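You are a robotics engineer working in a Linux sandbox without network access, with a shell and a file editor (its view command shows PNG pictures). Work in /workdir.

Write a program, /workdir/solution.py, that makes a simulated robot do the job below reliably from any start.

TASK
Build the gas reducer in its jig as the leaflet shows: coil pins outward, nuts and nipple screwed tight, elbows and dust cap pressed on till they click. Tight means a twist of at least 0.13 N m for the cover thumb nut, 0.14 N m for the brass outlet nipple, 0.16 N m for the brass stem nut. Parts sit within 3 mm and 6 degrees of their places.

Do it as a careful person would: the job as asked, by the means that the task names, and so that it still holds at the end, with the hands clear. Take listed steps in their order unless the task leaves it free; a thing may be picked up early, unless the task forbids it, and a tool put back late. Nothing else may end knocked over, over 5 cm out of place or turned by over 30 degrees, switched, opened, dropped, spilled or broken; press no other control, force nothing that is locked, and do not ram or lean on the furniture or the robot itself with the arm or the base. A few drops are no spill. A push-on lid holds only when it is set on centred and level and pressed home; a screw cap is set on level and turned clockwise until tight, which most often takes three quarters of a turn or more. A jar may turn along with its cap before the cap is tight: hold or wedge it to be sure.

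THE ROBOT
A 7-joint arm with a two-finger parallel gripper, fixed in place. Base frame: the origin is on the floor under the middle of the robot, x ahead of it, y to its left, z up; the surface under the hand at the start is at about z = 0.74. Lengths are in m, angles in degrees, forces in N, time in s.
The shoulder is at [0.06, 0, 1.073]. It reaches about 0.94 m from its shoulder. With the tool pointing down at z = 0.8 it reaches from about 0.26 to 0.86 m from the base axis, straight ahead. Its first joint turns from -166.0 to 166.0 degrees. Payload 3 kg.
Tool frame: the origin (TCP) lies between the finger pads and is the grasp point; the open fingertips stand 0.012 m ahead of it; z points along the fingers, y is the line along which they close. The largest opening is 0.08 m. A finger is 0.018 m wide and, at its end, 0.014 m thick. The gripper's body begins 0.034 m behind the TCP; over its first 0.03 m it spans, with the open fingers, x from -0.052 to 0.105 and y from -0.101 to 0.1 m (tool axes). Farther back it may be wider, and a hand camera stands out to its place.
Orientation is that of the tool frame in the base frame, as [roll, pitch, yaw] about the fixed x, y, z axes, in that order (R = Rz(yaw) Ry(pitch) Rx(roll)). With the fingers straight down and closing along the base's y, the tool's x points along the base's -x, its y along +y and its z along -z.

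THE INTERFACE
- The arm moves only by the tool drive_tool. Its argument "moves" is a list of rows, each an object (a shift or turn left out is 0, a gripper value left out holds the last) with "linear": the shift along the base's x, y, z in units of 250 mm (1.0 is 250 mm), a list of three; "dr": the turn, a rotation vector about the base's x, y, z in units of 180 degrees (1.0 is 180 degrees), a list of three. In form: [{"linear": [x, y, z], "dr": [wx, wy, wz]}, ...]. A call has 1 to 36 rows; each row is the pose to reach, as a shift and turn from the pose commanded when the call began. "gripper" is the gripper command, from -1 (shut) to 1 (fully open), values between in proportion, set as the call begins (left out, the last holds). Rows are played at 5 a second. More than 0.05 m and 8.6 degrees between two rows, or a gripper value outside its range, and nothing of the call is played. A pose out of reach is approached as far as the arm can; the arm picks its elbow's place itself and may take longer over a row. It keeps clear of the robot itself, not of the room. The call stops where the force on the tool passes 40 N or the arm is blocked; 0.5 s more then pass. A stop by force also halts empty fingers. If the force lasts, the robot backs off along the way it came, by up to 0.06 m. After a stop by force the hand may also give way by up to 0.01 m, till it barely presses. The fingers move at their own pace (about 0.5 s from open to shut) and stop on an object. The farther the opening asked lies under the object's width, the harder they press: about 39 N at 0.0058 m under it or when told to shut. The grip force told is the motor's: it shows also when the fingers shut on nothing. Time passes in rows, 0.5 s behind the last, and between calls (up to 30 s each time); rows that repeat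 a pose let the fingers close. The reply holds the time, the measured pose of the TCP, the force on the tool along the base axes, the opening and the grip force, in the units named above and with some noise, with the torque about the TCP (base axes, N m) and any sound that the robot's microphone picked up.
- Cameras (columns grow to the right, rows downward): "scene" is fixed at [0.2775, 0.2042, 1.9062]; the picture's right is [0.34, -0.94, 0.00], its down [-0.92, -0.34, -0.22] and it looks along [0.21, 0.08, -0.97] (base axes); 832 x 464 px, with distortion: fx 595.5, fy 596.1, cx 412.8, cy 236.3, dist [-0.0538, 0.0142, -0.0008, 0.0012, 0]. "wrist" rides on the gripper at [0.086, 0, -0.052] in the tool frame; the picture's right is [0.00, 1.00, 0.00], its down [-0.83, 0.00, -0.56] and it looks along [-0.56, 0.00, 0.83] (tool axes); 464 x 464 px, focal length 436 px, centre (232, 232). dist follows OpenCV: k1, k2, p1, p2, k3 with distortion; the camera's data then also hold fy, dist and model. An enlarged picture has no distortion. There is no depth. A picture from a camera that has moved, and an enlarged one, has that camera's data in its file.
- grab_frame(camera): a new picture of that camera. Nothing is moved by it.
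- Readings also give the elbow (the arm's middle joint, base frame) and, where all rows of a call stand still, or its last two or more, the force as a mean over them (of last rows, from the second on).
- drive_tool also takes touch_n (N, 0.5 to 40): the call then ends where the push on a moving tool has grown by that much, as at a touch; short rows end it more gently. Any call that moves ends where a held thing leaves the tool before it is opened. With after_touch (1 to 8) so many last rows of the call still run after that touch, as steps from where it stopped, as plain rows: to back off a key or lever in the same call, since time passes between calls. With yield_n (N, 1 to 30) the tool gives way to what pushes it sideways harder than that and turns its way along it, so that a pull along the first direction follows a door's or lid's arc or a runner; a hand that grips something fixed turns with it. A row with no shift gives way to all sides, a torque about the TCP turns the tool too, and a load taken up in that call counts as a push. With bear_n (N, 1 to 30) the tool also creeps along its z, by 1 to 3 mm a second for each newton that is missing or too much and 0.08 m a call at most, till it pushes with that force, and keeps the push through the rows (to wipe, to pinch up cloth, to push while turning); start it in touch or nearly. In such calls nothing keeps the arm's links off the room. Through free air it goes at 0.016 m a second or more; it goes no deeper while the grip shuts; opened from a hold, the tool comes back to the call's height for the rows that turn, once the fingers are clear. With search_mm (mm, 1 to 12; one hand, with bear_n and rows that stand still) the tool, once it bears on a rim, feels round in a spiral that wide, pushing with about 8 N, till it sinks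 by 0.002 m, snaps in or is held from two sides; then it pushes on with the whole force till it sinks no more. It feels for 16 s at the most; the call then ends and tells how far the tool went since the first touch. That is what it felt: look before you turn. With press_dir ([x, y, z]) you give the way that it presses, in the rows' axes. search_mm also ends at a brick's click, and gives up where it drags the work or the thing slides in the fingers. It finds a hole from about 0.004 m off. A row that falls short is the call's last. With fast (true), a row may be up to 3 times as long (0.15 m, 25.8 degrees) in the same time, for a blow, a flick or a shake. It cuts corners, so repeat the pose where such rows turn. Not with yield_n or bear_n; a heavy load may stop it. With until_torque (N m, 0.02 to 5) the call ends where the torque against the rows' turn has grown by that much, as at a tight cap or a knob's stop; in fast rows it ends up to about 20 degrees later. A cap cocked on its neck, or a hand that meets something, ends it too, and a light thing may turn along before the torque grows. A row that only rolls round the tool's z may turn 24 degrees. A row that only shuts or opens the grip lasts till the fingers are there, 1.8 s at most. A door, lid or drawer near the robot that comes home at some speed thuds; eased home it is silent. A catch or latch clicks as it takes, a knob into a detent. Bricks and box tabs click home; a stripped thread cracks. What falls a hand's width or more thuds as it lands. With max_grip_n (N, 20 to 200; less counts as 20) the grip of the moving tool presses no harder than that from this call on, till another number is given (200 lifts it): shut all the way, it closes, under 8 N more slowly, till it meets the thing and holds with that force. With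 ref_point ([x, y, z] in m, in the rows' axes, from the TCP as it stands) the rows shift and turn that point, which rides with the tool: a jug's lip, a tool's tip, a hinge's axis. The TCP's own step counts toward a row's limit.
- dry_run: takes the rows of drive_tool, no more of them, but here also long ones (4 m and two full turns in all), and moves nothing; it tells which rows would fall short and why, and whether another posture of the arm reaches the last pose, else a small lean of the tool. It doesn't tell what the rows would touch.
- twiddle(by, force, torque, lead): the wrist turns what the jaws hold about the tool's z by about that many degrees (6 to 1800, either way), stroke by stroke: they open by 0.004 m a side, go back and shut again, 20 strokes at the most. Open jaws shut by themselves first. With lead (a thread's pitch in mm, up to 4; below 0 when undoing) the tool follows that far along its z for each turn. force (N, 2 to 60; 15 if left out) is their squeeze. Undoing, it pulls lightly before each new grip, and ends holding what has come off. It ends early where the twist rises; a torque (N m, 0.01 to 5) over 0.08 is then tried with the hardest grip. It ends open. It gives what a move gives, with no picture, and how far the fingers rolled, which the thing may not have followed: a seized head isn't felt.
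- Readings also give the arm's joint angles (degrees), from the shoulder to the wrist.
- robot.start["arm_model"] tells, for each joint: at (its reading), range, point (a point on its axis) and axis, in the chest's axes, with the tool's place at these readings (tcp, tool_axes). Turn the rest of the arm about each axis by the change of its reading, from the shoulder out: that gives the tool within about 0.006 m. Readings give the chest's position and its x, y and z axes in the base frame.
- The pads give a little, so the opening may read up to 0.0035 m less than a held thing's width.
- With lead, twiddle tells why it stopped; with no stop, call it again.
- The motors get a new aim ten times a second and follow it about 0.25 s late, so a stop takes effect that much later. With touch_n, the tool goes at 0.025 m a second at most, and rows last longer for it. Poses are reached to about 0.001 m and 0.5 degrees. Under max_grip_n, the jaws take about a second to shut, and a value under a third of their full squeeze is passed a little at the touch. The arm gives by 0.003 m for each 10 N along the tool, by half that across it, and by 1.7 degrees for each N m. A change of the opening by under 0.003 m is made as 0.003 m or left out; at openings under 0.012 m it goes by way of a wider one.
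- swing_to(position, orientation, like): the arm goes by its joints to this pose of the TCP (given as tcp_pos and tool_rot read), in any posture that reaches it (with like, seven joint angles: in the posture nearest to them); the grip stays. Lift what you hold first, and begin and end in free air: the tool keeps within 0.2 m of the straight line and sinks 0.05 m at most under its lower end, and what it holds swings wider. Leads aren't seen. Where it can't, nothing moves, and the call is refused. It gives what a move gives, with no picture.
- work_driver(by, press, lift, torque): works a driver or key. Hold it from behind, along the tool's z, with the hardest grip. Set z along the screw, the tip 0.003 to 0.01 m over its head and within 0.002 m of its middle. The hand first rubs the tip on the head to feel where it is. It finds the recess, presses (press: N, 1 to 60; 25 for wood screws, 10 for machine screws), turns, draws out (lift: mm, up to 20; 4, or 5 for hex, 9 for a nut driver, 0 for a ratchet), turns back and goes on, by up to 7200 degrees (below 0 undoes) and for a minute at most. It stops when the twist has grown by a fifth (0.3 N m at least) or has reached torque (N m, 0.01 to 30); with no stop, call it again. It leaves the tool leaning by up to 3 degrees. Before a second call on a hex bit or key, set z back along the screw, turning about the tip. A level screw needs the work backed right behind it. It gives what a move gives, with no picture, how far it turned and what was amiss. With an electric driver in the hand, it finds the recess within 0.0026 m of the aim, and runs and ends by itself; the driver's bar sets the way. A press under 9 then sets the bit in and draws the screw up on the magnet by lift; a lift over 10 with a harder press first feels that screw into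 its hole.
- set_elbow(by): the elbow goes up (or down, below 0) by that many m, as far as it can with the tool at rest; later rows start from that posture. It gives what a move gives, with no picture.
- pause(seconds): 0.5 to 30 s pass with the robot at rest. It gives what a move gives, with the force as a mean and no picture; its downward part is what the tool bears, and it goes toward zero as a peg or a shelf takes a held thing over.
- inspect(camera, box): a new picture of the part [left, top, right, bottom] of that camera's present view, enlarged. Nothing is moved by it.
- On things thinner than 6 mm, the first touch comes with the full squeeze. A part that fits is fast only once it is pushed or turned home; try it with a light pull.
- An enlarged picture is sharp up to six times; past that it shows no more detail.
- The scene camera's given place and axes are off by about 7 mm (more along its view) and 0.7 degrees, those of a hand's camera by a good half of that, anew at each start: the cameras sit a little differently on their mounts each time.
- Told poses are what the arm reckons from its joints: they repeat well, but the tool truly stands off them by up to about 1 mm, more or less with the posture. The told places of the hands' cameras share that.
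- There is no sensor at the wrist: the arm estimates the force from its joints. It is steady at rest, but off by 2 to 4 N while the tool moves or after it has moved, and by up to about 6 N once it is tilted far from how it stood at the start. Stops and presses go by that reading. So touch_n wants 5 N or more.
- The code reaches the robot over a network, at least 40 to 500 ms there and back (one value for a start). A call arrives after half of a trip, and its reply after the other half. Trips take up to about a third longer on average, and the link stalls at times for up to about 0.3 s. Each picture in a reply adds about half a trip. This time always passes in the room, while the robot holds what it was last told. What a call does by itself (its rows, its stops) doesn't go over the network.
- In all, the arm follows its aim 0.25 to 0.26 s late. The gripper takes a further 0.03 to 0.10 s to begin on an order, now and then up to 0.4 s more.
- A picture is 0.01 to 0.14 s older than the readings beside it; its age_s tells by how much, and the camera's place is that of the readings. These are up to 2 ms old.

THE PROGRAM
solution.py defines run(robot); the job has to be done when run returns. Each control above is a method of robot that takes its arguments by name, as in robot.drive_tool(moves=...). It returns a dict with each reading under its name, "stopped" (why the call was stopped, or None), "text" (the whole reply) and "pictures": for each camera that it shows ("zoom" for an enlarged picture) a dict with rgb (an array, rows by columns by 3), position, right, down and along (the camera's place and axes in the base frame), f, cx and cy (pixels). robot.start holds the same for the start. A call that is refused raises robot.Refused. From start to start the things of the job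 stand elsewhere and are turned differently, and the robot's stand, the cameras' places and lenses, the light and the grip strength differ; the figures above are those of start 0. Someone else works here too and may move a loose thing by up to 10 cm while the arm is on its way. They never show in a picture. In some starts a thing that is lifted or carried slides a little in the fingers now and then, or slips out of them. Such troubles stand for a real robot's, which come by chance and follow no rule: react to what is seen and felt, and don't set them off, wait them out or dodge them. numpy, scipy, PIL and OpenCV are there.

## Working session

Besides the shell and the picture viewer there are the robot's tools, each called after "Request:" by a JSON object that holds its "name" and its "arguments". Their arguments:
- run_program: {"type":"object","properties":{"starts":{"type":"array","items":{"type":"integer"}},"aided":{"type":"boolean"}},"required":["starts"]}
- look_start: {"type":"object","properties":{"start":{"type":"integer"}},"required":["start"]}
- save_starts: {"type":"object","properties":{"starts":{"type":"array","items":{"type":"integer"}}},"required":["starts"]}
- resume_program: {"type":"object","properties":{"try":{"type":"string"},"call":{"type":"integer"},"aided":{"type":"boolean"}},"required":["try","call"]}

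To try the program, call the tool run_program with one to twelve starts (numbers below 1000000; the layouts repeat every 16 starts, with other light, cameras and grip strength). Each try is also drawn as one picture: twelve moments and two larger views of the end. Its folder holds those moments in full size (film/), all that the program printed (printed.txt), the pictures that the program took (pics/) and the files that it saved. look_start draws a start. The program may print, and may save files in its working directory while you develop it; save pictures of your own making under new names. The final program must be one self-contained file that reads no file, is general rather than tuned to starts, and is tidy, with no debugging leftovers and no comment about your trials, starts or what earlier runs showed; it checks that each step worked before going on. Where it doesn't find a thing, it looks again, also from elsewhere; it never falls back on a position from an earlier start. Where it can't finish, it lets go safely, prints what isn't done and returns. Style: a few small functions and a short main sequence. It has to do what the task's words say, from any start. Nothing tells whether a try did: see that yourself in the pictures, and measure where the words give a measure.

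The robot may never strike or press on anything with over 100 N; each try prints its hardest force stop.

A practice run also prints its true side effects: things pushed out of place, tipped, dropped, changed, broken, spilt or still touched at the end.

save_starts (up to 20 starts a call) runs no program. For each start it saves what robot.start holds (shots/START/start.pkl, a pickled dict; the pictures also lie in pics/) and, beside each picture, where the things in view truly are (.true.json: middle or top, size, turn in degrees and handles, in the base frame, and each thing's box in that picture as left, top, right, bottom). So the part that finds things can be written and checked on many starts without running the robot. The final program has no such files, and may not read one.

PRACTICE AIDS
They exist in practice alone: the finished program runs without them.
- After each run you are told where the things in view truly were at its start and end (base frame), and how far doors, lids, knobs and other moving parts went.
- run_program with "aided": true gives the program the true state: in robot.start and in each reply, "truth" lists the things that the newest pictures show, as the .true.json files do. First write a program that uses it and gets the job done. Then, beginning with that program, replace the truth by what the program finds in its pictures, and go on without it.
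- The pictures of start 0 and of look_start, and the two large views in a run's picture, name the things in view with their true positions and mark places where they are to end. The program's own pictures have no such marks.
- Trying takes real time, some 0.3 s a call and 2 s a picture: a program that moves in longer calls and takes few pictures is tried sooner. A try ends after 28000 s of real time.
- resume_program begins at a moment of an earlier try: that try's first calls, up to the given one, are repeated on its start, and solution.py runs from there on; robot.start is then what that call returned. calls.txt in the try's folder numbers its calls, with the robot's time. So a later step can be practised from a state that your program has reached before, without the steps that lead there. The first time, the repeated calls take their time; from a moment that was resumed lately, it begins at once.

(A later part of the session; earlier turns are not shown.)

```bash
cd /workdir && wc -l src/*.py dev/*.py && cat src/a_geometry.py src/b_solids.py
```

```text
    79 src/a_geometry.py
   167 src/b_solids.py
   134 src/c_parts.py
   176 src/d_fitting.py
   130 src/e_arm.py
   114 src/f_bench.py
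   230 src/g_seeing.py
   167 src/h_work.py
    54 dev/base0.py
    24 dev/fit2.py
    24 dev/fit3.py
    42 dev/fitjig.py
     8 dev/fitjig2.py
    56 dev/fitparts.py
    14 dev/hand.py
    83 dev/hooks.py
    17 dev/leaf.py
  1197 dev/lib.py
    27 dev/meas.py
    63 dev/old_work.py
    23 dev/plan.py
    14 dev/rec.py
    15 dev/sheet.py
     5 dev/sw.py
    36 dev/t1.py
    13 dev/t1a.py
    39 dev/t1b.py
    12 dev/t2.py
     9 dev/t3.py
     9 dev/t4.py
    55 dev/tools.py
    25 dev/tri.py
  3061 total
"""Builds the gas reducer in its jig, step by step as its leaflet shows.

Lengths are in mm and angles in degrees; a pose is a 4x4 matrix. Every part has a small solid model that is
fitted to the wrist camera's pictures: on the bench, in the fingers and in its final place.
"""
import functools
import heapq
import itertools
from dataclasses import dataclass, field

import cv2
import numpy as np
from scipy.spatial.transform import Rotation


class Trouble(Exception):
    """A step did not work out."""


# ---------------------------------------------------------------- poses

inv = np.linalg.inv
norm = np.linalg.norm
NOTHING = np.empty((0, 3))


def shift(x=0.0, y=0.0, z=0.0):
    pose = np.eye(4)
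    pose[:3, 3] = x, y, z
    return pose


def turn(x=0.0, y=0.0, z=0.0):
    """The pose of a rotation vector."""
    pose = np.eye(4)
    pose[:3, :3] = cv2.Rodrigues(np.radians([x, y, z]))[0]
    return pose


def nudge(six):
    return shift(*six[:3]) @ turn(*six[3:6])


def raised(pose, by):
    return shift(z=by) @ pose


def turn_of(pose):
    return Rotation.from_matrix(pose[:3, :3]).as_rotvec(degrees=True)


def apply(pose, points):
    return np.asarray(points) @ pose[:3, :3].T + pose[:3, 3]


def unit(v):
    return v / (norm(v, axis=-1, keepdims=True) + 1e-12)


def heading(v):
    return np.degrees(np.arctan2(v[1], v[0]))


def angle(a, b):
    return np.degrees(np.arccos(np.clip(unit(a) @ unit(b), -1, 1)))


def wrap(a, period=360):
    return (a + period / 2) % period - period / 2


def downward(yaw, pitch=0.0, roll=0.0):
    """A tool that points down; the camera looks the way of `yaw`, and a positive pitch raises it."""
    return turn(z=yaw) @ turn(y=pitch) @ turn(x=roll) @ turn(y=180)


def leaning(tool):
    """The yaw, pitch and roll of a tool pose, as `downward` takes them."""
    return Rotation.from_matrix((tool @ turn(y=180))[:3, :3]).as_euler('ZYX', degrees=True)


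# ---------------------------------------------------------------- solids

def steps_between(a, b, step):
    return np.linspace(a, b, int(norm(np.subtract(b, a)) / step) + 2)


def along_line(a, b, gap=1.0):
    """Points on a straight edge, with their tangents."""
    count = int(np.clip(norm(b - a) / gap + 0.37, 1, 24))
    points = a + np.outer((np.arange(count) + 0.5) / count, b - a)
    return points, np.tile(unit(b - a), (count, 1))


def ring(radius, height, count):
    a = np.arange(count) * 2 * np.pi / count
    return np.stack([radius * np.cos(a), radius * np.sin(a), np.full(count, float(height))], 1)


class Lathe:
    """A turned solid: its outer and inner profile as (radius, height) from the bottom up."""

    def __init__(self, outer, inner=()):
        self.outer, self.inner = np.array(outer, float), np.array(inner, float).reshape(-1, 2)
        radius = self.outer[:, 0].max()
        self.low, self.high = np.array([-radius, -radius, outer[0][1]]), np.array([radius, radius, outer[-1][1]])

    def contains(self, p, margin):
        r, h = np.hypot(p[:, 0], p[:, 1]), p[:, 2]
        within = r < np.interp(h, self.outer[:, 1], self.outer[:, 0]) + margin
        if len(self.inner):
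            within &= r > np.interp(h, self.inner[:, 1], self.inner[:, 0], left=-99, right=-99) - margin
        return within

    def edges(self, eye):
        for r, h in np.vstack([self.outer, self.inner]):
            points = ring(r, h, 120 if r > 25 else 40)
            yield points, unit(np.cross([0, 0, 1], points))
        for (r0, h0), (r1, h1) in zip(self.outer, self.outer[1:]):
            if h1 - h0 > 1.5:
                cosine = (r0 + (eye[2] - h0) * (r1 - r0) / (h1 - h0)) / (norm(eye[:2]) + 1e-9)
                for side in (-1, 1) if abs(cosine) < 1 else ():
                    a = np.radians(heading(eye)) + side * np.arccos(cosine)
                    way = np.array([np.cos(a), np.sin(a)])
                    yield along_line(np.append(r0 * way, h0), np.append(r1 * way, h1), 0.6)

    @functools.cache
    def skin(self, step):
        back = self.inner[::-1] if len(self.inner) else self.outer[[-1, 0]] * (0, 1)
        profile = np.vstack([self.outer, back, self.outer[:1]])
        return np.vstack([ring(r, h, int(6.3 * r / step) + 1)
                          for a, b in zip(profile, profile[1:]) for r, h in steps_between(a, b, step)])


class Spring(Lathe):
    """A helix of round wire with flat ends."""

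    def __init__(self, radius, height, turns, wire, flat=0.5):
        super().__init__([(radius + wire, 0), (radius + wire, height)])
        a = np.radians(np.arange(0, 360 * turns, 4))
        rise = np.interp(a / (2 * np.pi), [flat, turns - flat], [wire, height - wire])
        self.path = np.stack([radius * np.cos(a), radius * np.sin(a), rise], 1)
        self.wire = wire

    def contains(self, p, margin):
        return np.zeros(len(p), bool)

    def edges(self, eye):
        path = self.path[::3]
        tangents = unit(np.gradient(path, axis=0))
        across = unit(np.cross(tangents, eye - path)) * self.wire
        return [(path + across, tangents), (path - across, tangents)]

    def skin(self, step):
        return np.vstack([self.path + side * self.wire * way for way in np.eye(3) for side in (-1, 1)])


class Block:
    """A box, given by its spans along x, y and z; its edges may be rounded."""

    def __init__(self, spans, rounding):
        self.low, self.high = np.array(spans, float).T
        self.rounding, self.core = rounding, (self.low + rounding, self.high - rounding)
        self.corners = np.array(list(itertools.product(*zip(*self.core))))

    def contains(self, p, margin):
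        return norm(p - np.clip(p, *self.core), axis=1) <= max(self.rounding + margin, 0)

    def edges(self, eye):
        for i, k in itertools.product(range(8), (1, 2, 4)):
            if not i & k:
                points, tangents = along_line(self.corners[i], self.corners[i + k])
                for side in {-self.rounding, self.rounding}:
                    yield points + side * unit(np.cross(tangents, eye - points)), tangents

    @functools.cache
    def skin(self, step):
        spans = [steps_between(a, b, step) for a, b in zip(self.low, self.high)]
        faces = [np.meshgrid(*(span[[0, -1]] if i == k else span for i, span in enumerate(spans))) for k in range(3)]
        return np.vstack([np.reshape(face, (3, -1)).T for face in faces])


class Shape:
    """Solids at their poses. Those that are not `drawn` hide things and take up room, but give no edges."""

    def __init__(self, solids=()):
        self.solids = list(solids)

    def __add__(self, other):
        return Shape(self.solids + other.solids)

    def at(self, pose):
        return Shape((solid, pose @ own, drawn) for solid, own, drawn in self.solids)

    def around(self, point, reach):
        """Only the solids that come within reach of a point."""
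        def distance(solid, own):
            p = apply(inv(own), point)
            return norm(p - np.clip(p, solid.low, solid.high))

        return Shape(entry for entry in self.solids if distance(*entry[:2]) < reach)

    def plain(self):
        return Shape((solid, own, False) for solid, own, _ in self.solids)

    def contains(self, points, margin):
        hit = np.zeros(len(points), bool)
        for solid, own, _ in self.solids:
            p = (points - own[:3, 3]) @ own[:3, :3]
            near = np.flatnonzero(((p > solid.low - margin) & (p < solid.high + margin)).all(1))
            hit[near] |= solid.contains(p[near], margin)
        return hit

    def edges(self, eye):
        """Points and tangents of all edges and outlines, for an eye at that place."""
        points, tangents = [], []
        for solid, own, drawn in self.solids:
            for p, t in solid.edges(apply(inv(own), eye)) if drawn else ():
                points.append(apply(own, p))
                tangents.append(t @ own[:3, :3].T)
        return np.vstack(points), np.vstack(tangents)

    def hides(self, points, eye):
        steps = np.geomspace(0.5, min(130, 0.8 * norm(points - eye, axis=1).min()), 40)
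        rays = points[:, None] + steps[:, None] * unit(eye - points)[:, None]
        return self.contains(rays.reshape(-1, 3), -0.12).reshape(len(points), -1).any(1)

    def skin(self, step):
        """Points all over the surface, that far apart."""
        return np.vstack([NOTHING] + [apply(own, solid.skin(step)) for solid, own, _ in self.solids])


def one(solid):
    return Shape([(solid, np.eye(4), True)])


def lathe(outer, inner=(), x=0, y=0):
    return one(Lathe(outer, inner)).at(shift(x, y))


def block(*spans, rounding=0):
    return one(Block(spans, rounding))


def join(shapes):
    return sum(shapes, Shape())
```

```bash
cd /workdir && cat src/c_parts.py src/d_fitting.py
```

```text
# ---------------------------------------------------------------- the parts, the jig and the hand

def barrel(radius, low, high, chamfer=0.0, foot=0.0):
    """The profile of a cylinder with chamfers at its top and its foot; a bore's chamfer is negative."""
    profile = [(radius - foot, low), (radius, low + foot), (radius, high - abs(chamfer)), (radius - chamfer, high)]
    return list(dict.fromkeys(profile))


def lugs(thickness):
    return join(lathe(barrel(9, 0, thickness), barrel(3.4, 0, thickness), x, y) for x, y in STUDS)


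def pinch(width, x=0.0, y=0.0, z=0.0, line=(0, 1, 0)):
    """A way to hold a part: its width there, the point between the pads, and the line along which they close."""
    return width, np.array([x, y, z]), unit(np.array(line, float))


@dataclass(eq=False)
class Part:
    """A kind of part. Its frame stands on the middle of its foot, as it sits in the finished reducer.

    It serves the same after a turn by `period` about its z. `lying` are the other ways in which it comes to rest,
    and `holes` the places in the rack that hold it upright.
    """
    name: str
    shape: Shape
    colour: tuple
    pinches: list
    period: int = 1
    lying: list = field(default_factory=list)
    holes: list = field(default_factory=list)

    def __post_init__(self):
        self.points = self.shape.skin(1.2)
        low, high = self.points.min(0), self.points.max(0)
        self.middle, self.height = (low + high) / 2, high[2]
        self.radius = norm(self.points - self.middle, axis=1).max()
        self.coiled = isinstance(self.shape.solids[0][0], Spring)
        turned = [way @ shift(*-self.middle) for way in [np.eye(4)] + self.lying]
        self.rests = [raised(way, -apply(way, self.points)[:, 2].min()) for way in turned]

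    def variants(self, pose):
        return [pose @ turn(z=a) for a in range(0, 360, max(self.period, 15))]

    def like(self, pose, other):
        """The variant of a pose that is turned most like the other one."""
        return pose @ turn(z=self.period * round(heading((inv(pose) @ other)[:3, 0]) / self.period))


# Tints of the parts against that of the bench top.
BRASS, GREY, BLUE, CREAM = (0.4, -0.38), (0.25, 0.11), (-0.23, 0.38), (0.27, -0.03)
ORANGE, RED, COPPER = (0.87, -0.35), (1.0, 0.12), (0.7, -0.25)
STUDS = [(-53.03, 53.03), (53.03, -53.03), (53.03, 53.03), (-53.03, -53.03)]
ON_SIDE, ON_HEAD, ENDWISE = turn(y=90), turn(y=180), (0, 0, 1)
DIAGONALS = [(1, 1, 0), (1, 1.7, 0), (1.7, 1, 0)]
BARB = [point for h in (20.8, 26.8, 32.8) for point in [(7.4, h), (8.2, h), (8.2, h + 1.4), (7.4, h + 1.4)]]

NARROW_SPRING = Part('narrow spring', one(Spring(5.95, 17.8, 5, 0.8, 0.57)), GREY, [pinch(13.5, z=13)], lying=[ON_SIDE])
WIDE_SPRING = Part('wide spring', one(Spring(8.55, 20, 4, 0.85, 0.55)), GREY, [pinch(18.8, z=14)], lying=[ON_SIDE])
SEAT = Part('valve seat', lathe(barrel(5, 0, 8.2, 0, 0.8) + barrel(8, 8.2, 17.3, 0.8, 0.8), barrel(2.35, 17.2, 17.3)),
            BRASS, [pinch(16, z=13.5)], lying=[turn(y=69), ON_SIDE, ON_HEAD])
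LEVER = Part('lever', block((-39.8, 39.8), (-5.6, 5.6), (0, 8)) + lathe(barrel(2.55, 8, 12, 0.5))
             + lathe(barrel(1.35, -13.2, 13.2)).at(shift(-10, 0, 4) @ turn(x=90)), BRASS, [pinch(11.2, 12, 0, 4.5)], 360)
GASKET = Part('gasket', lathe(barrel(68, 0, 1.5), barrel(57.5, 0, 1.5)) + lugs(1.5), CREAM, [pinch(10.5, 0, 62.75, 0.75)], 90)
GASKET.rests.append(shift(z=12))
DIAPHRAGM = Part('diaphragm', lathe(barrel(68, 0, 1.7) + barrel(35.8, 1.7, 2.9) + barrel(6.5, 2.9, 15, 1)) + lugs(1.7),
                 ORANGE, [pinch(13, z=10, line=line) for line in DIAGONALS], 90)
COVER = Part('cover', lathe(barrel(68, 0, 3.3) + [(60, 3.3)]) + lathe([(60, 3.3), (42, 12), (16, 15.6)]).plain()
             + lathe(barrel(16, 15.6, 27.6, 1.2) + barrel(11.1, 27.6, 28)) + lugs(3.3),
             GREY, [pinch(32, z=22.5, line=line) for line in DIAGONALS], 90)
THUMB_NUT = Part('thumb nut', lathe(barrel(7.2, 0, 5) + barrel(10, 5, 16, 0.6, 0.6), barrel(3.3, 0, 16)),
                 GREY, [pinch(20, z=11)], lying=[ON_SIDE, ON_HEAD])
STRAINER = Part('strainer', lathe(barrel(6, 0, 30, 1.1, 1.1)), BRASS, [pinch(12, z=25), pinch(30, z=15, line=ENDWISE)],
                lying=[ON_SIDE], holes=[shift(80, -28, 12)])
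COPPER_WASHER = Part('copper washer', lathe(barrel(12.5, 0, 1.8, 0.4, 0.4), barrel(8.54, 0, 1.8)), COPPER, [pinch(25, z=0.9)])
STEEL_WASHER = Part('steel washer', lathe(barrel(12, 0, 1.8, 0.4, 0.4), barrel(6.33, 0, 1.8)), GREY, [pinch(24, z=0.9)])
CAP = Part('dust cap', lathe(barrel(14.5, 0, 21, 0.7) + barrel(14.5, 21, 23.5, 0.7, 0.7), barrel(11.2, 0, 18)),
           RED, [pinch(29, z=16)], lying=[ON_SIDE, ON_HEAD])
NIPPLE = Part('nipple', lathe(barrel(7.85, 0, 11.4, 0, 0.8) + barrel(10.2, 11.4, 19.9) + barrel(7.95, 19.9, 54)
                              + [(8.7, 57), (8.7, 59.5), (7.8, 61.5)], barrel(5.7, 0, 61.5)),
              BRASS, [pinch(15.9, z=42), pinch(61.5, z=30.7, line=ENDWISE)], lying=[turn(y=92)], holes=[shift(-70, 28, 8.6)])
ELBOW = Part('elbow', lathe(barrel(7, 0, 4.5, 0, 0.8) + barrel(7, 6.4, 12) + barrel(11, 12, 42, 2, 2))
             + lathe([(7.4, 8)] + BARB + barrel(7.4, 35, 36, 1), barrel(5.4, 15, 36)).at(shift(z=30) @ turn(y=90)),
             GREY, [pinch(22, z=34), pinch(47, 12.5, 0, 30, (1, 0, 0)), pinch(42, z=21, line=ENDWISE)], 360,
             [turn(y=4) @ turn(x=90), turn(y=4) @ turn(x=-90)], [shift(55, 28, 8), shift(-5, 28, 8)])
COIL = Part('coil', block((-20, 20), (-18, 18), (0, 38.9), rounding=3.8) + lathe(barrel(11.5, 38.9, 39), barrel(6.1, 38.9, 39))
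            + join(block((-31, -20), span, (28, 28.8)) for span in ((-11, -5), (5, 11))), BLUE, [pinch(36, z=30)], 360)
STEM_NUT = Part('stem nut', lathe(barrel(8.2, 0, 5) + barrel(12, 5, 16, 0.6, 0.6), barrel(4.3, 0, 16)),
                BRASS, [pinch(24, z=11)], lying=[ON_SIDE, ON_HEAD])
PARTS = [NARROW_SPRING, WIDE_SPRING, SEAT, LEVER, GASKET, DIAPHRAGM, COVER, THUMB_NUT, STRAINER, COPPER_WASHER,
         STEEL_WASHER, CAP, NIPPLE, ELBOW, COIL, STEM_NUT]

JIG = join([
    block((-124.7, 124.7), (-131, 89.7), (0, 5.35)),
    lathe(barrel(68, 6, 56, 0.6), barrel(57.9, 24, 56)), lathe(barrel(58, 6, 24)).plain(),
    lathe(barrel(4.4, 24, 34, 1.2), x=30), lathe(barrel(10, 24, 33, 0.6), barrel(5.2, 24, 33, -0.8), x=-32),
    lathe(barrel(17, 6, 42.1, 0.6) + barrel(10.93, 42.1, 54, 0.55), barrel(6.3, 42, 54, -1), x=94),
    lathe(barrel(16.6, 31, 47.5, 0.3), barrel(8.3, 31, 46, -0.8) + barrel(13, 46, 47.5), y=-98),
    lathe(barrel(5.8, 46, 83.2, 1.9) + barrel(4, 83.2, 94.8, 1), x=-102),
    *(lathe(barrel(13.95, 31, 46, 0.57), barrel(7.3, 31, 46, -1), x, -98) for x in (-46, 46)),
    *(lathe(barrel(8.85, 10, 56, 0.5) + barrel(3, 56, 70.4, 1), (), x, y) for x, y in STUDS),
    *(lathe(barrel(6.4, 6, 6.75), (), x, y) for x in (-110, 110) for y in (-117, 75)),
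    *(block(x, y, z) for y in ((-11.8, -6.8), (6.8, 11.8)) for x, z in
      [((-15.9, -4.1), (24, 43.9)), ((-15.9, -13.3), (43.9, 52.85)), ((-6.7, -4.1), (43.9, 52.85))]),
    (block((-61, 61), (-113, -63), (6, 31)) + block((-124, -60), (-22, 22), (6, 46)) + block((60, 80), (-12, 12), (6, 31))
     + join(lathe(barrel(4.8, 6, 11), (), x, y) for x in (-110, 110) for y in (-117, 75))
     + block((-75, 75), (-112, -88), (6, 17)) + block((-30, 30), (-127, -116), (6, 17))
     + block((-116, -91), (-35, 35), (6, 17))).plain()])

PEGS = {COPPER_WASHER: shift(-80, -28, 29), STEEL_WASHER: shift(-27, -28, 29)}
RACK = join([block((-110, 110), (-55, 55), (0, 20)),
             lathe(barrel(10, 20, 29) + barrel(8, 29, 33.3, 0.7), (), -80, -28),
             lathe(barrel(8, 20, 29) + barrel(5.8, 29, 33.3, 0.7), (), -27, -28),
             *(lathe(barrel(r, 19.9, 20), (), x, y) for r, x, y in
               [(5.35, 27, -28), (6.35, 80, -28), (8.35, -70, 28), (7.35, -5, 28), (7.35, 55, 28)])])
RACK_FLATS = [shift(x, y, 20) for x, y in ((-38, 36), (25, 36), (54, -36), (92, 20))]
GASKET_REST = join(block((-72, 72), span, (0, 12)) for span in ((-35, -25), (25, 35))) + block((-8, 8), (-25, 25), (0, 5))
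LEAFLET = block((-213, 213), (0, 310), (-1, 0)).at(turn(x=60))

PALM = join([block((-18, 18), (-101, 101), (-70, -34)), block((-27, 27), (-101, 101), (-110, -70)),
             block((-52, 80), (-14, 14), (-85, -62)), block((-52, -18), (-14, 14), (-62, -46)),
             block((-11, 11), (-15, 15), (-12, 12)).at(shift(92, 0, -66) @ turn(y=-34)), lathe(barrel(50, -270, -110))])
FINGER = block((-9, 9), (0, 14), (-10, 12.7)) + block((-11, 11), (0, 24), (-35, -10))


def fingers(gap):
    return FINGER.at(shift(y=gap / 2)) + FINGER.at(turn(z=180) @ shift(y=gap / 2))


@functools.cache
def hand_points(gap):
    return np.vstack([PALM.skin(6), fingers(gap).skin(3)])


# ---------------------------------------------------------------- fitting shapes to pictures

def grown(mask, by):
    """A mask grown by so many pixels, or shrunk if the number is negative."""
    disc = cv2.getStructuringElement(cv2.MORPH_ELLIPSE, (2 * int(abs(by)) + 1,) * 2)
    return (cv2.dilate if by > 0 else cv2.erode)(mask.astype(np.uint8), disc) > 0


class View:
    """A picture with its camera. `told` is the camera's pose as reported, `pose` the corrected one."""

    def __init__(self, picture, correction=np.eye(4)):
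        self.picture, self.correction, self.rgb, self.f = picture, correction, picture['rgb'], picture['f']
        self.centre = np.array([picture['cx'], picture['cy']]) - 0.5
        self.size = np.array(self.rgb.shape[1::-1])
        axes = np.stack([picture['right'], picture['down'], picture['along']], 1)
        self.told = shift(*1000 * np.array(picture['position']))
        self.told[:3, :3] = Rotation.from_matrix(axes).as_matrix()
        self.pose = self.told @ correction
        smooth = cv2.GaussianBlur(np.log(self.rgb.astype(np.float32) + 12), (0, 0), 1.1)
        self.slopes = [cv2.Sobel(smooth, -1, 1 - k, k, scale=1 / 8) for k in (0, 1)]
        self.noise = max(0.004, 3 * float(np.median(norm(self.slopes[0], axis=2))))

    def scale(self, point):
        """Pixels to a millimetre at that point."""
        return self.f / apply(inv(self.pose), point)[2]

    def coarser(self, size):
        lens = {key: self.picture[key] * size / self.size[0] for key in ('f', 'cx', 'cy')}
        rgb = cv2.resize(self.rgb, (size, size), interpolation=cv2.INTER_AREA)
        return View({**self.picture, **lens, 'rgb': rgb}, self.correction)

    def grid(self):
        return np.stack(np.meshgrid(*map(np.arange, self.size)), -1)

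    def tint(self):
        """Red and blue against green at each pixel; shadows do not show in it."""
        log = np.log(cv2.GaussianBlur(self.rgb.astype(np.float32), (0, 0), 0.7) + 6)
        return log[..., ::2] - log[..., 1:2]

    def edginess(self):
        """For eight directions, how surely an edge runs across that direction at each pixel."""
        contrast = np.array([self.contrast(self.grid, way[:2]) for way in ring(1, 0, 16)[:8]], np.float32)
        return contrast ** 2 / (contrast ** 2 + 6)

    def pixels(self, points):
        """Projects points that are given in the camera's axes."""
        return self.centre + self.f * points[..., :2] / np.maximum(points[..., 2:], 1)

    def project(self, points):
        return self.pixels(apply(inv(self.pose), points))

    def shows(self, pixels, border=3):
        return ((pixels > border) & (pixels < self.size - 1 - border)).all(-1)

    def cover(self, points, grow=0):
        """The mask of the pixels on which these surface points fall, grown by so many pixels."""
        mask, pixels = np.zeros(self.rgb.shape[:2], np.uint8), self.project(points)
        columns, rows = np.round(pixels[self.shows(pixels, -0.5)]).astype(int).T
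        mask[rows, columns] = 1
        return grown(grown(mask, grow + 1), -1)

    def on_level(self, pixels, z):
        """The points at height z that these pixels look at."""
        flat = (np.asarray(pixels, float) - self.centre) / self.f
        rays = flat @ self.pose[:3, :2].T + self.pose[:3, 2]
        return self.pose[:3, 3] + rays * (z - self.pose[2, 3]) / rays[..., 2:]

    def contrast(self, pixels, normals):
        """How steeply the colour changes at these pixels along these normals, in units of the grain."""
        grid = pixels.astype(np.float32)
        dx, dy = (cv2.remap(s, grid[..., 0], grid[..., 1], cv2.INTER_LINEAR) for s in self.slopes)
        across = norm(dx * normals[..., :1] + dy * normals[..., 1:], axis=-1)
        aside = norm(dx * normals[..., 1:] - dy * normals[..., :1], axis=-1)
        return np.maximum(across - aside, 0) / self.noise

    def outline(self, points, tangents):
        """Pixels and unit normals of edge points that are given in the camera's axes."""
        pixels = self.pixels(points)
        way = unit(self.pixels(points + 0.1 * tangents) - pixels)
        return pixels, way[..., ::-1] * (1, -1)

    def visible(self, shape, seen):
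        """The edge points and tangents of a shape that show when it has the pose `seen` in the camera's axes."""
        eye = inv(seen)[:3, 3]
        points, tangents = shape.edges(eye)
        keep = self.shows(self.pixels(apply(seen, points)))
        if keep.any():
            keep[keep] = ~shape.hides(points[keep], eye)
        return points[keep], tangents[keep]


def edge_marks(view, shape, seen, reach):
    """For each visible edge point: its pixel, its normal, and the picture's edges within reach along that."""
    points, tangents = view.visible(shape, seen)
    if len(points) < 8:
        return None
    pixels, normals = view.outline(apply(seen, points), tangents @ seen[:3, :3].T)
    scale = view.f / apply(seen, points)[:, 2].mean()
    span = int(np.ceil(max(3.0, reach * scale)))
    steps = np.arange(-span, span + 1)
    line = pixels[:, None] + steps[:, None] * normals[:, None]
    profile = sum(view.contrast(line + side * normals[:, None, ::-1] * (1, -1), normals[:, None])
                  for side in (-1.5, 0, 1.5)) / 3
    before, here, after = profile[:, :-2], profile[:, 1:-1], profile[:, 2:]
    peak = (here > before) & (here >= after) & (here > 0.7)
    offsets = steps[1:-1] + peak * 0.5 * (after - before) / np.maximum(2 * here - before - after, 1e-6)
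    return points, pixels, normals, offsets, peak * here ** 2 / (here ** 2 + 4), scale


def fit(sights, spread, widths=(1.0, 0.6, 0.35, 0.2, 0.12)):
    """Finds the numbers x that lay shapes on their pictures; returns them and the share of edges that match.

    A sight is (view, shape, seen), with seen(x) the shape's pose in the camera's axes. `spread` is how far each
    number is expected to lie from zero, and `widths` how far the edges may be off in each round.
    """
    x, prior = np.zeros(len(spread)), np.diag(1 / np.square(spread))
    for width in widths:
        terms = []
        for view, shape, seen in sights:
            marks = edge_marks(view, shape, seen(x), 2.5 * width)
            if marks:
                points, pixels, normals, offsets, weights, scale = marks
                moved = [view.pixels(apply(seen(x + d), points)) - pixels for d in 0.01 * np.eye(len(x))]
                slope = np.einsum('kni,ni->nk', moved, normals) / 0.01
                terms.append((slope, offsets, weights, max(0.7, width * scale)))
        if not terms:
            return x, 0.0
        step = np.zeros(len(x))
        for _ in range(8):
            matrix, vector, matched = prior.copy(), -prior @ x, []
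            for slope, offsets, weights, blur in terms:
                pull = weights * np.exp(-0.5 * ((offsets - (slope @ step)[:, None]) / blur) ** 2)
                matched.append(pull.max(1))
                pull /= (pull.sum(1, keepdims=True) + 0.15) * (2 * blur) ** 2
                matrix += slope.T @ (slope * pull.sum(1, keepdims=True))
                vector += slope.T @ (pull * offsets).sum(1)
            step = np.linalg.solve(matrix, vector)
        x = x + step
    return x, float(np.concatenate(matched).mean())


def slide(maps, layers, pixels, reach):
    """The mean of the maps under these pixels, for every shift of them within reach."""
    padded = np.pad(maps, ((0, 0), (reach, reach), (reach, reach)))
    windows = np.lib.stride_tricks.sliding_window_view(padded, (2 * reach + 1,) * 2, (1, 2))
    columns, rows = np.round(pixels).astype(int).T
    return windows[layers, rows, columns].mean(0)


def scan(view, shape, poses, middle, reach, others=Shape()):
    """Slides a shape level from each of these poses over the picture; returns (score, pose), the best first."""
    found = []
    for pose in poses:
        seen, centre = inv(view.pose) @ pose, apply(pose, middle)
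        points, tangents = view.visible(shape + others.plain().at(inv(pose)), seen)
        if len(points) > 20:
            pixels, normals = view.outline(apply(seen, points), tangents @ seen[:3, :3].T)
            span = int(reach * view.scale(centre)) + 1
            score = slide(view.edginess, np.round(heading(normals.T) / 22.5).astype(int) % 8, pixels, span)
            step = np.array(np.unravel_index(score.argmax(), score.shape))[::-1] - span
            found.append((score.max(), shift(*view.on_level(view.project(centre) + step, centre[2]) - centre) @ pose))
    return sorted(found, key=lambda pair: -pair[0])


def measure(view, shape, pose, frame, spread, others=Shape()):
    """Fits a shape near its pose; `spread` holds for shifts along and turns about the axes of the frame."""
    scene, camera = shape + others.plain().at(inv(pose)), inv(view.pose)
    widths = [w for w in (2.5, 1.6, 1.0, 0.6, 0.35, 0.2, 0.12) if w <= max(spread[:3])]
    x, match = fit([(view, scene, lambda x: camera @ frame @ nudge(x) @ inv(frame) @ pose)], spread, widths)
    return frame @ nudge(x) @ inv(frame) @ pose, match
```

```bash
cd /workdir && cat src/e_arm.py src/f_bench.py
```

```text
# ---------------------------------------------------------------- the arm

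SHOULDER = np.array([60.0, 0.0, 1073.0])
TWIST = -45
STEP = 8.4


def azimuth(pose):
    return heading(pose[:3, 3] - SHOULDER)


def twist(tool):
    """About where the wrist's last joint stands for this tool pose."""
    return azimuth(tool) - leaning(tool)[0]


def polar(radius, bearing, z=0.0):
    """A point given by its distance and direction from the arm's first axis."""
    return apply(shift(*SHOULDER[:2]) @ turn(z=bearing), (radius, 0, z))


def strain(tool):
    """How awkward a tool pose is for the arm with its elbow up: under 1 is easy, 10 or more out of the question."""
    tip, point = tool[:3, 3], tool[:3, 2]
    ahead = out = unit((tip - SHOULDER) * (1, 1, 0))
    for _ in range(4):
        wrist = tip - 207 * point - 88 * out - SHOULDER
        reach, ahead = norm(wrist), unit(wrist * (1, 1, 0))
        bend = np.arccos(np.clip((reach ** 2 + 392.8 ** 2 - 326.6 ** 2) / (2 * 392.8 * reach), -1, 1))
        slope = np.arcsin(wrist[2] / reach) - bend - np.radians(12.1)
        forearm = ahead * np.cos(slope) + (0, 0, np.sin(slope))
        level = unit(np.cross(point, (-ahead[1], ahead[0], 0)))
        out = unit(forearm - (forearm @ point) * point)
        out *= np.sign(out @ level + 0.2)
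    roll, flex = angle(out, level), angle(forearm, point) * np.sign(out @ forearm)
    spin = np.degrees(np.arctan2(out @ tool[:3, 1], -out @ tool[:3, 0]))
    shares = [(reach - 660) / 45, (300 - reach) / 90, -flex / 30, (flex - 100) / 50, (roll - 20) / 85,
              (35 - flex) * roll / 1200, (abs(wrap(spin - TWIST)) - 75) / 78]
    return 10 * sum(max(share, 0) ** 4 for share in shares)


class Arm:
    """The robot in this program's units. `pose` is the tool's measured pose and `aim` the commanded one."""

    def __init__(self, robot):
        self.robot, self.correction = robot, np.eye(4)
        self.read(robot.start)
        self.mount = inv(self.pose) @ self.view().told

    def read(self, reply):
        self.pose = shift(*1000 * np.array(reply['tcp_pos']))
        self.pose[:3, :3] = Rotation.from_euler('xyz', reply['tool_rot'], degrees=True).as_matrix()
        self.aim, self.gap, self.joints = self.pose, 1000 * reply['finger_gap'], reply['joint angles']
        return reply

    def rows(self, poses):
        return [{'linear': ((pose - self.aim)[:3, 3] / 250).tolist(), 'dr': (turn_of(pose @ inv(self.aim)) / 180).tolist()}
                for pose in poses]

    def drive(self, poses, gap=None, **options):
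        """Plays poses as rows, in as many calls as it takes; returns the last reply."""
        if gap is not None:
            options['gripper'] = float(np.clip(gap / 40 - 1, -1, 1))
        for start in range(0, len(poses), 20):
            some = poses[start:start + 20]
            reply = self.read(self.robot.drive_tool(moves=self.rows(some), **options))
            if reply['stopped']:
                break
            off = self.pose @ inv(some[-1])
            if norm((self.pose - some[-1])[:3, 3]) < 3 and 'bear_n' not in options:
                self.aim = shift(*0.25 * (self.pose - some[-1])[:3, 3]) @ some[-1]
                self.aim[:3, :3] = turn(*0.25 * turn_of(off))[:3, :3] @ some[-1][:3, :3]
        return reply

    def path(self, stops, stride=45):
        """Poses a row apart from the aim through these stops, around the robot; the wrist turns as its joint allows."""
        def numbers(pose):
            return np.array([norm((pose[:3, 3] - SHOULDER)[:2]), azimuth(pose), pose[2, 3], *leaning(pose)])

        poses, a = [], numbers(self.aim)
        wrist = self.joints[6] + wrap(twist(self.aim) - self.joints[6])
        for stop in stops:
            step = numbers(stop) - a
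            step[3] = wrap(step[3])
            if abs(step[3]) > 10 and abs(over := wrist + step[1] - step[3] - TWIST) > 180:
                step[3] += 360 * np.sign(over)
            length = norm([step[0], np.radians(step[1]) * (a[0] + max(step[0], 0)), step[2]])
            count = int(max(length / stride, np.abs(step[3:]).sum() / STEP)) + 1
            poses += [shift(*polar(*p[:3])) @ downward(*p[3:]) for p in np.linspace(a, a + step, count + 1)[1:]]
            wrist, a = wrist + step[1] - step[3], a + step
        return poses

    def go(self, *stops, stride=45, rest=2, **options):
        poses = self.path(stops, stride)
        reply = self.drive(poses + poses[-1:] * rest, **options)
        if reply['stopped']:
            raise Trouble(f'the arm was stopped: {reply["stopped"]}')

    def feel(self, goal, force=8, stride=5):
        """Goes to the goal or till something is touched; returns how far it stayed short."""
        self.drive(self.path([goal], stride), touch_n=force)
        return norm((self.pose - goal)[:3, 3])

    def grip(self, gap, **options):
        self.drive([self.aim] * 2, gap, **options)

    def reaches(self, stops):
        poses = self.path(stops)
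        poses = poses[::-1][::len(poses) // 30 + 1][::-1]
        return 'every row is in reach' in self.robot.dry_run(moves=self.rows(poses))['text']

    def relax(self):
        """Brings the elbow back up when it has drifted to the side."""
        if max(abs(self.joints[2]), abs(self.joints[4])) > 30:
            self.read(self.robot.set_elbow(by=0.2))

    def camera(self):
        return self.pose @ self.mount @ self.correction

    def view(self, centre=None, radius=0.0):
        """A picture from the wrist camera, enlarged around a point if one is given."""
        if centre is None:
            return View(self.robot.grab_frame(camera='wrist')['pictures']['wrist'], self.correction)
        x, y, depth = apply(inv(self.camera()), centre)
        half = np.clip(436 * radius / depth, 40, 232)
        u, v = np.clip(232 + 436 * np.array([x, y]) / depth, half, 464 - half)
        reply = self.robot.inspect(camera='wrist', box=[float(n) for n in (u - half, v - half, u + half, v + half)])
        return View(reply['pictures']['zoom'], self.correction)


# ---------------------------------------------------------------- what is where, and how the hand gets there

@dataclass(eq=False)
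class Thing:
    """One part at its pose."""
    part: Part
    pose: np.ndarray
    match: float = 1.0
    fitted: bool = False

    def shape(self):
        return self.part.shape.at(self.pose)

    def points(self):
        return apply(self.pose, self.part.points)

    def middle(self):
        return apply(self.pose, self.part.middle)


class Relief:
    """The height of whatever stands on each square millimetre of the bench."""

    def __init__(self, heights):
        self.heights = heights

    @staticmethod
    def cells(points):
        return tuple(np.clip(np.round(points[:, :2]).astype(int) + 1200, 0, 2399).T)

    def plus(self, points):
        heights = self.heights.copy()
        for offset in ring(1.2, 0, 6):
            np.maximum.at(heights, self.cells(points + offset), points[:, 2].astype(np.float32))
        return Relief(heights)

    def clearance(self, pose, points):
        points = apply(pose, points)
        return float((points[:, 2] - self.heights[self.cells(points)]).min())


@dataclass(order=True)
class Carry:
    """A way to move a thing: the tool's pose for taking it, its pose and width in the fingers, and where it goes."""
    effort: float
    tool: np.ndarray = field(compare=False)
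    held: np.ndarray = field(compare=False)
    width: float = field(compare=False)
    target: np.ndarray = field(compare=False)
    unchecked: np.ndarray = field(compare=False, default=None)

    def end(self):
        return self.target @ inv(self.held)


def opening(width):
    return int(min(width + 7, 80))


def grasps(thing):
    """The ways to pinch a thing: (effort, tool, the variant of its pose, width, point between the pads)."""
    part = thing.part
    for pose, (rank, (width, point, line)), side in itertools.product(part.variants(thing.pose), enumerate(part.pinches), (1, -1)):
        line, point = side * pose[:3, :3] @ line, apply(pose, point)
        if abs(line[2]) < 0.14:
            level = shift(*point) @ downward(heading(line) - 90, 0, np.degrees(np.arcsin(line[2])))
            for pitch in (0, 12, -12, 24, -24, 36, -36, 44, 50):
                yield 2 * rank + abs(pitch) / 10 + 10 * abs(line[2]), level @ turn(y=pitch) @ shift(z=-3), pose, width, point


def lifted(tool, width, relief):
    """The tool's pose, raised as far as it takes for the open hand to be clear of everything."""
    return raised(tool, max(0, 1 - relief.clearance(tool, hand_points(opening(width)))))


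def on_pads(point):
    return abs(point[0]) < 8 and point[2] < 11.5


def carries(thing, targets, relief, lean):
    """The ways to bring a thing to one of the targets with the tool leaning at most so much there, the best first."""
    queue, here, targets = [], relief.plus(thing.points()), np.reshape(targets, (-1, 4, 4))
    for effort, tool, pose, width, point in grasps(thing):
        ends = targets @ inv(pose) @ tool
        leans = np.degrees(np.arccos(np.clip(-ends[:, 2, 2], -1, 1)))
        if (leans < lean).any() and (more := strain(tool)) < 10 and on_pads(point := apply(inv(tool := lifted(tool, width, here)), point)):
            efforts = effort + more + leans / 10 + abs(wrap(heading(ends[:, :3, 1].T) - heading(tool[:3, 1]))) / 200
            queue += [Carry(efforts[i], tool, inv(tool) @ pose, width, targets[i], point) for i in np.flatnonzero(leans < lean)]
    heapq.heapify(queue)
    while queue:
        way = heapq.heappop(queue)
        if way.unchecked is None:
            yield way
        elif (more := strain(way.end())) < 10:
            slip = inv(way.end()) @ lifted(way.end(), way.width, relief)
            tool, point = way.tool @ slip, apply(inv(slip), way.unchecked)
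            if on_pads(point) and here.clearance(tool, hand_points(opening(way.width))) > 0.5:
                effort = way.effort + more + norm(point - (0, 0, 3)) / 4
                heapq.heappush(queue, Carry(effort, tool, inv(slip) @ way.held, way.width, way.target))


def route(arm, goal, relief, load=NOTHING):
    """Stops that lead to the goal: straight up, across, and straight down. A wrist that has to spin does so upright."""
    def upright(pose):
        out = (pose[:3, 3] - SHOULDER) * (1, 1, 0)
        return shift(*pose[:3, 3] - unit(out) * max(0, norm(out) - 750)) @ downward(leaning(pose)[0])

    spins = abs(wrap(twist(goal) - twist(arm.aim))) > 30
    stops = [arm.aim, upright(arm.aim), upright(goal), goal] if spins else [arm.aim, goal]
    points = np.vstack([hand_points(80)[::3], load])
    top = max(pose[2, 3] - relief.clearance(pose, points) + 25 for pose in arm.path(stops, 15))
    return [raised(stop, max(0, top - stop[2, 3])) for stop in stops] + [goal]
```

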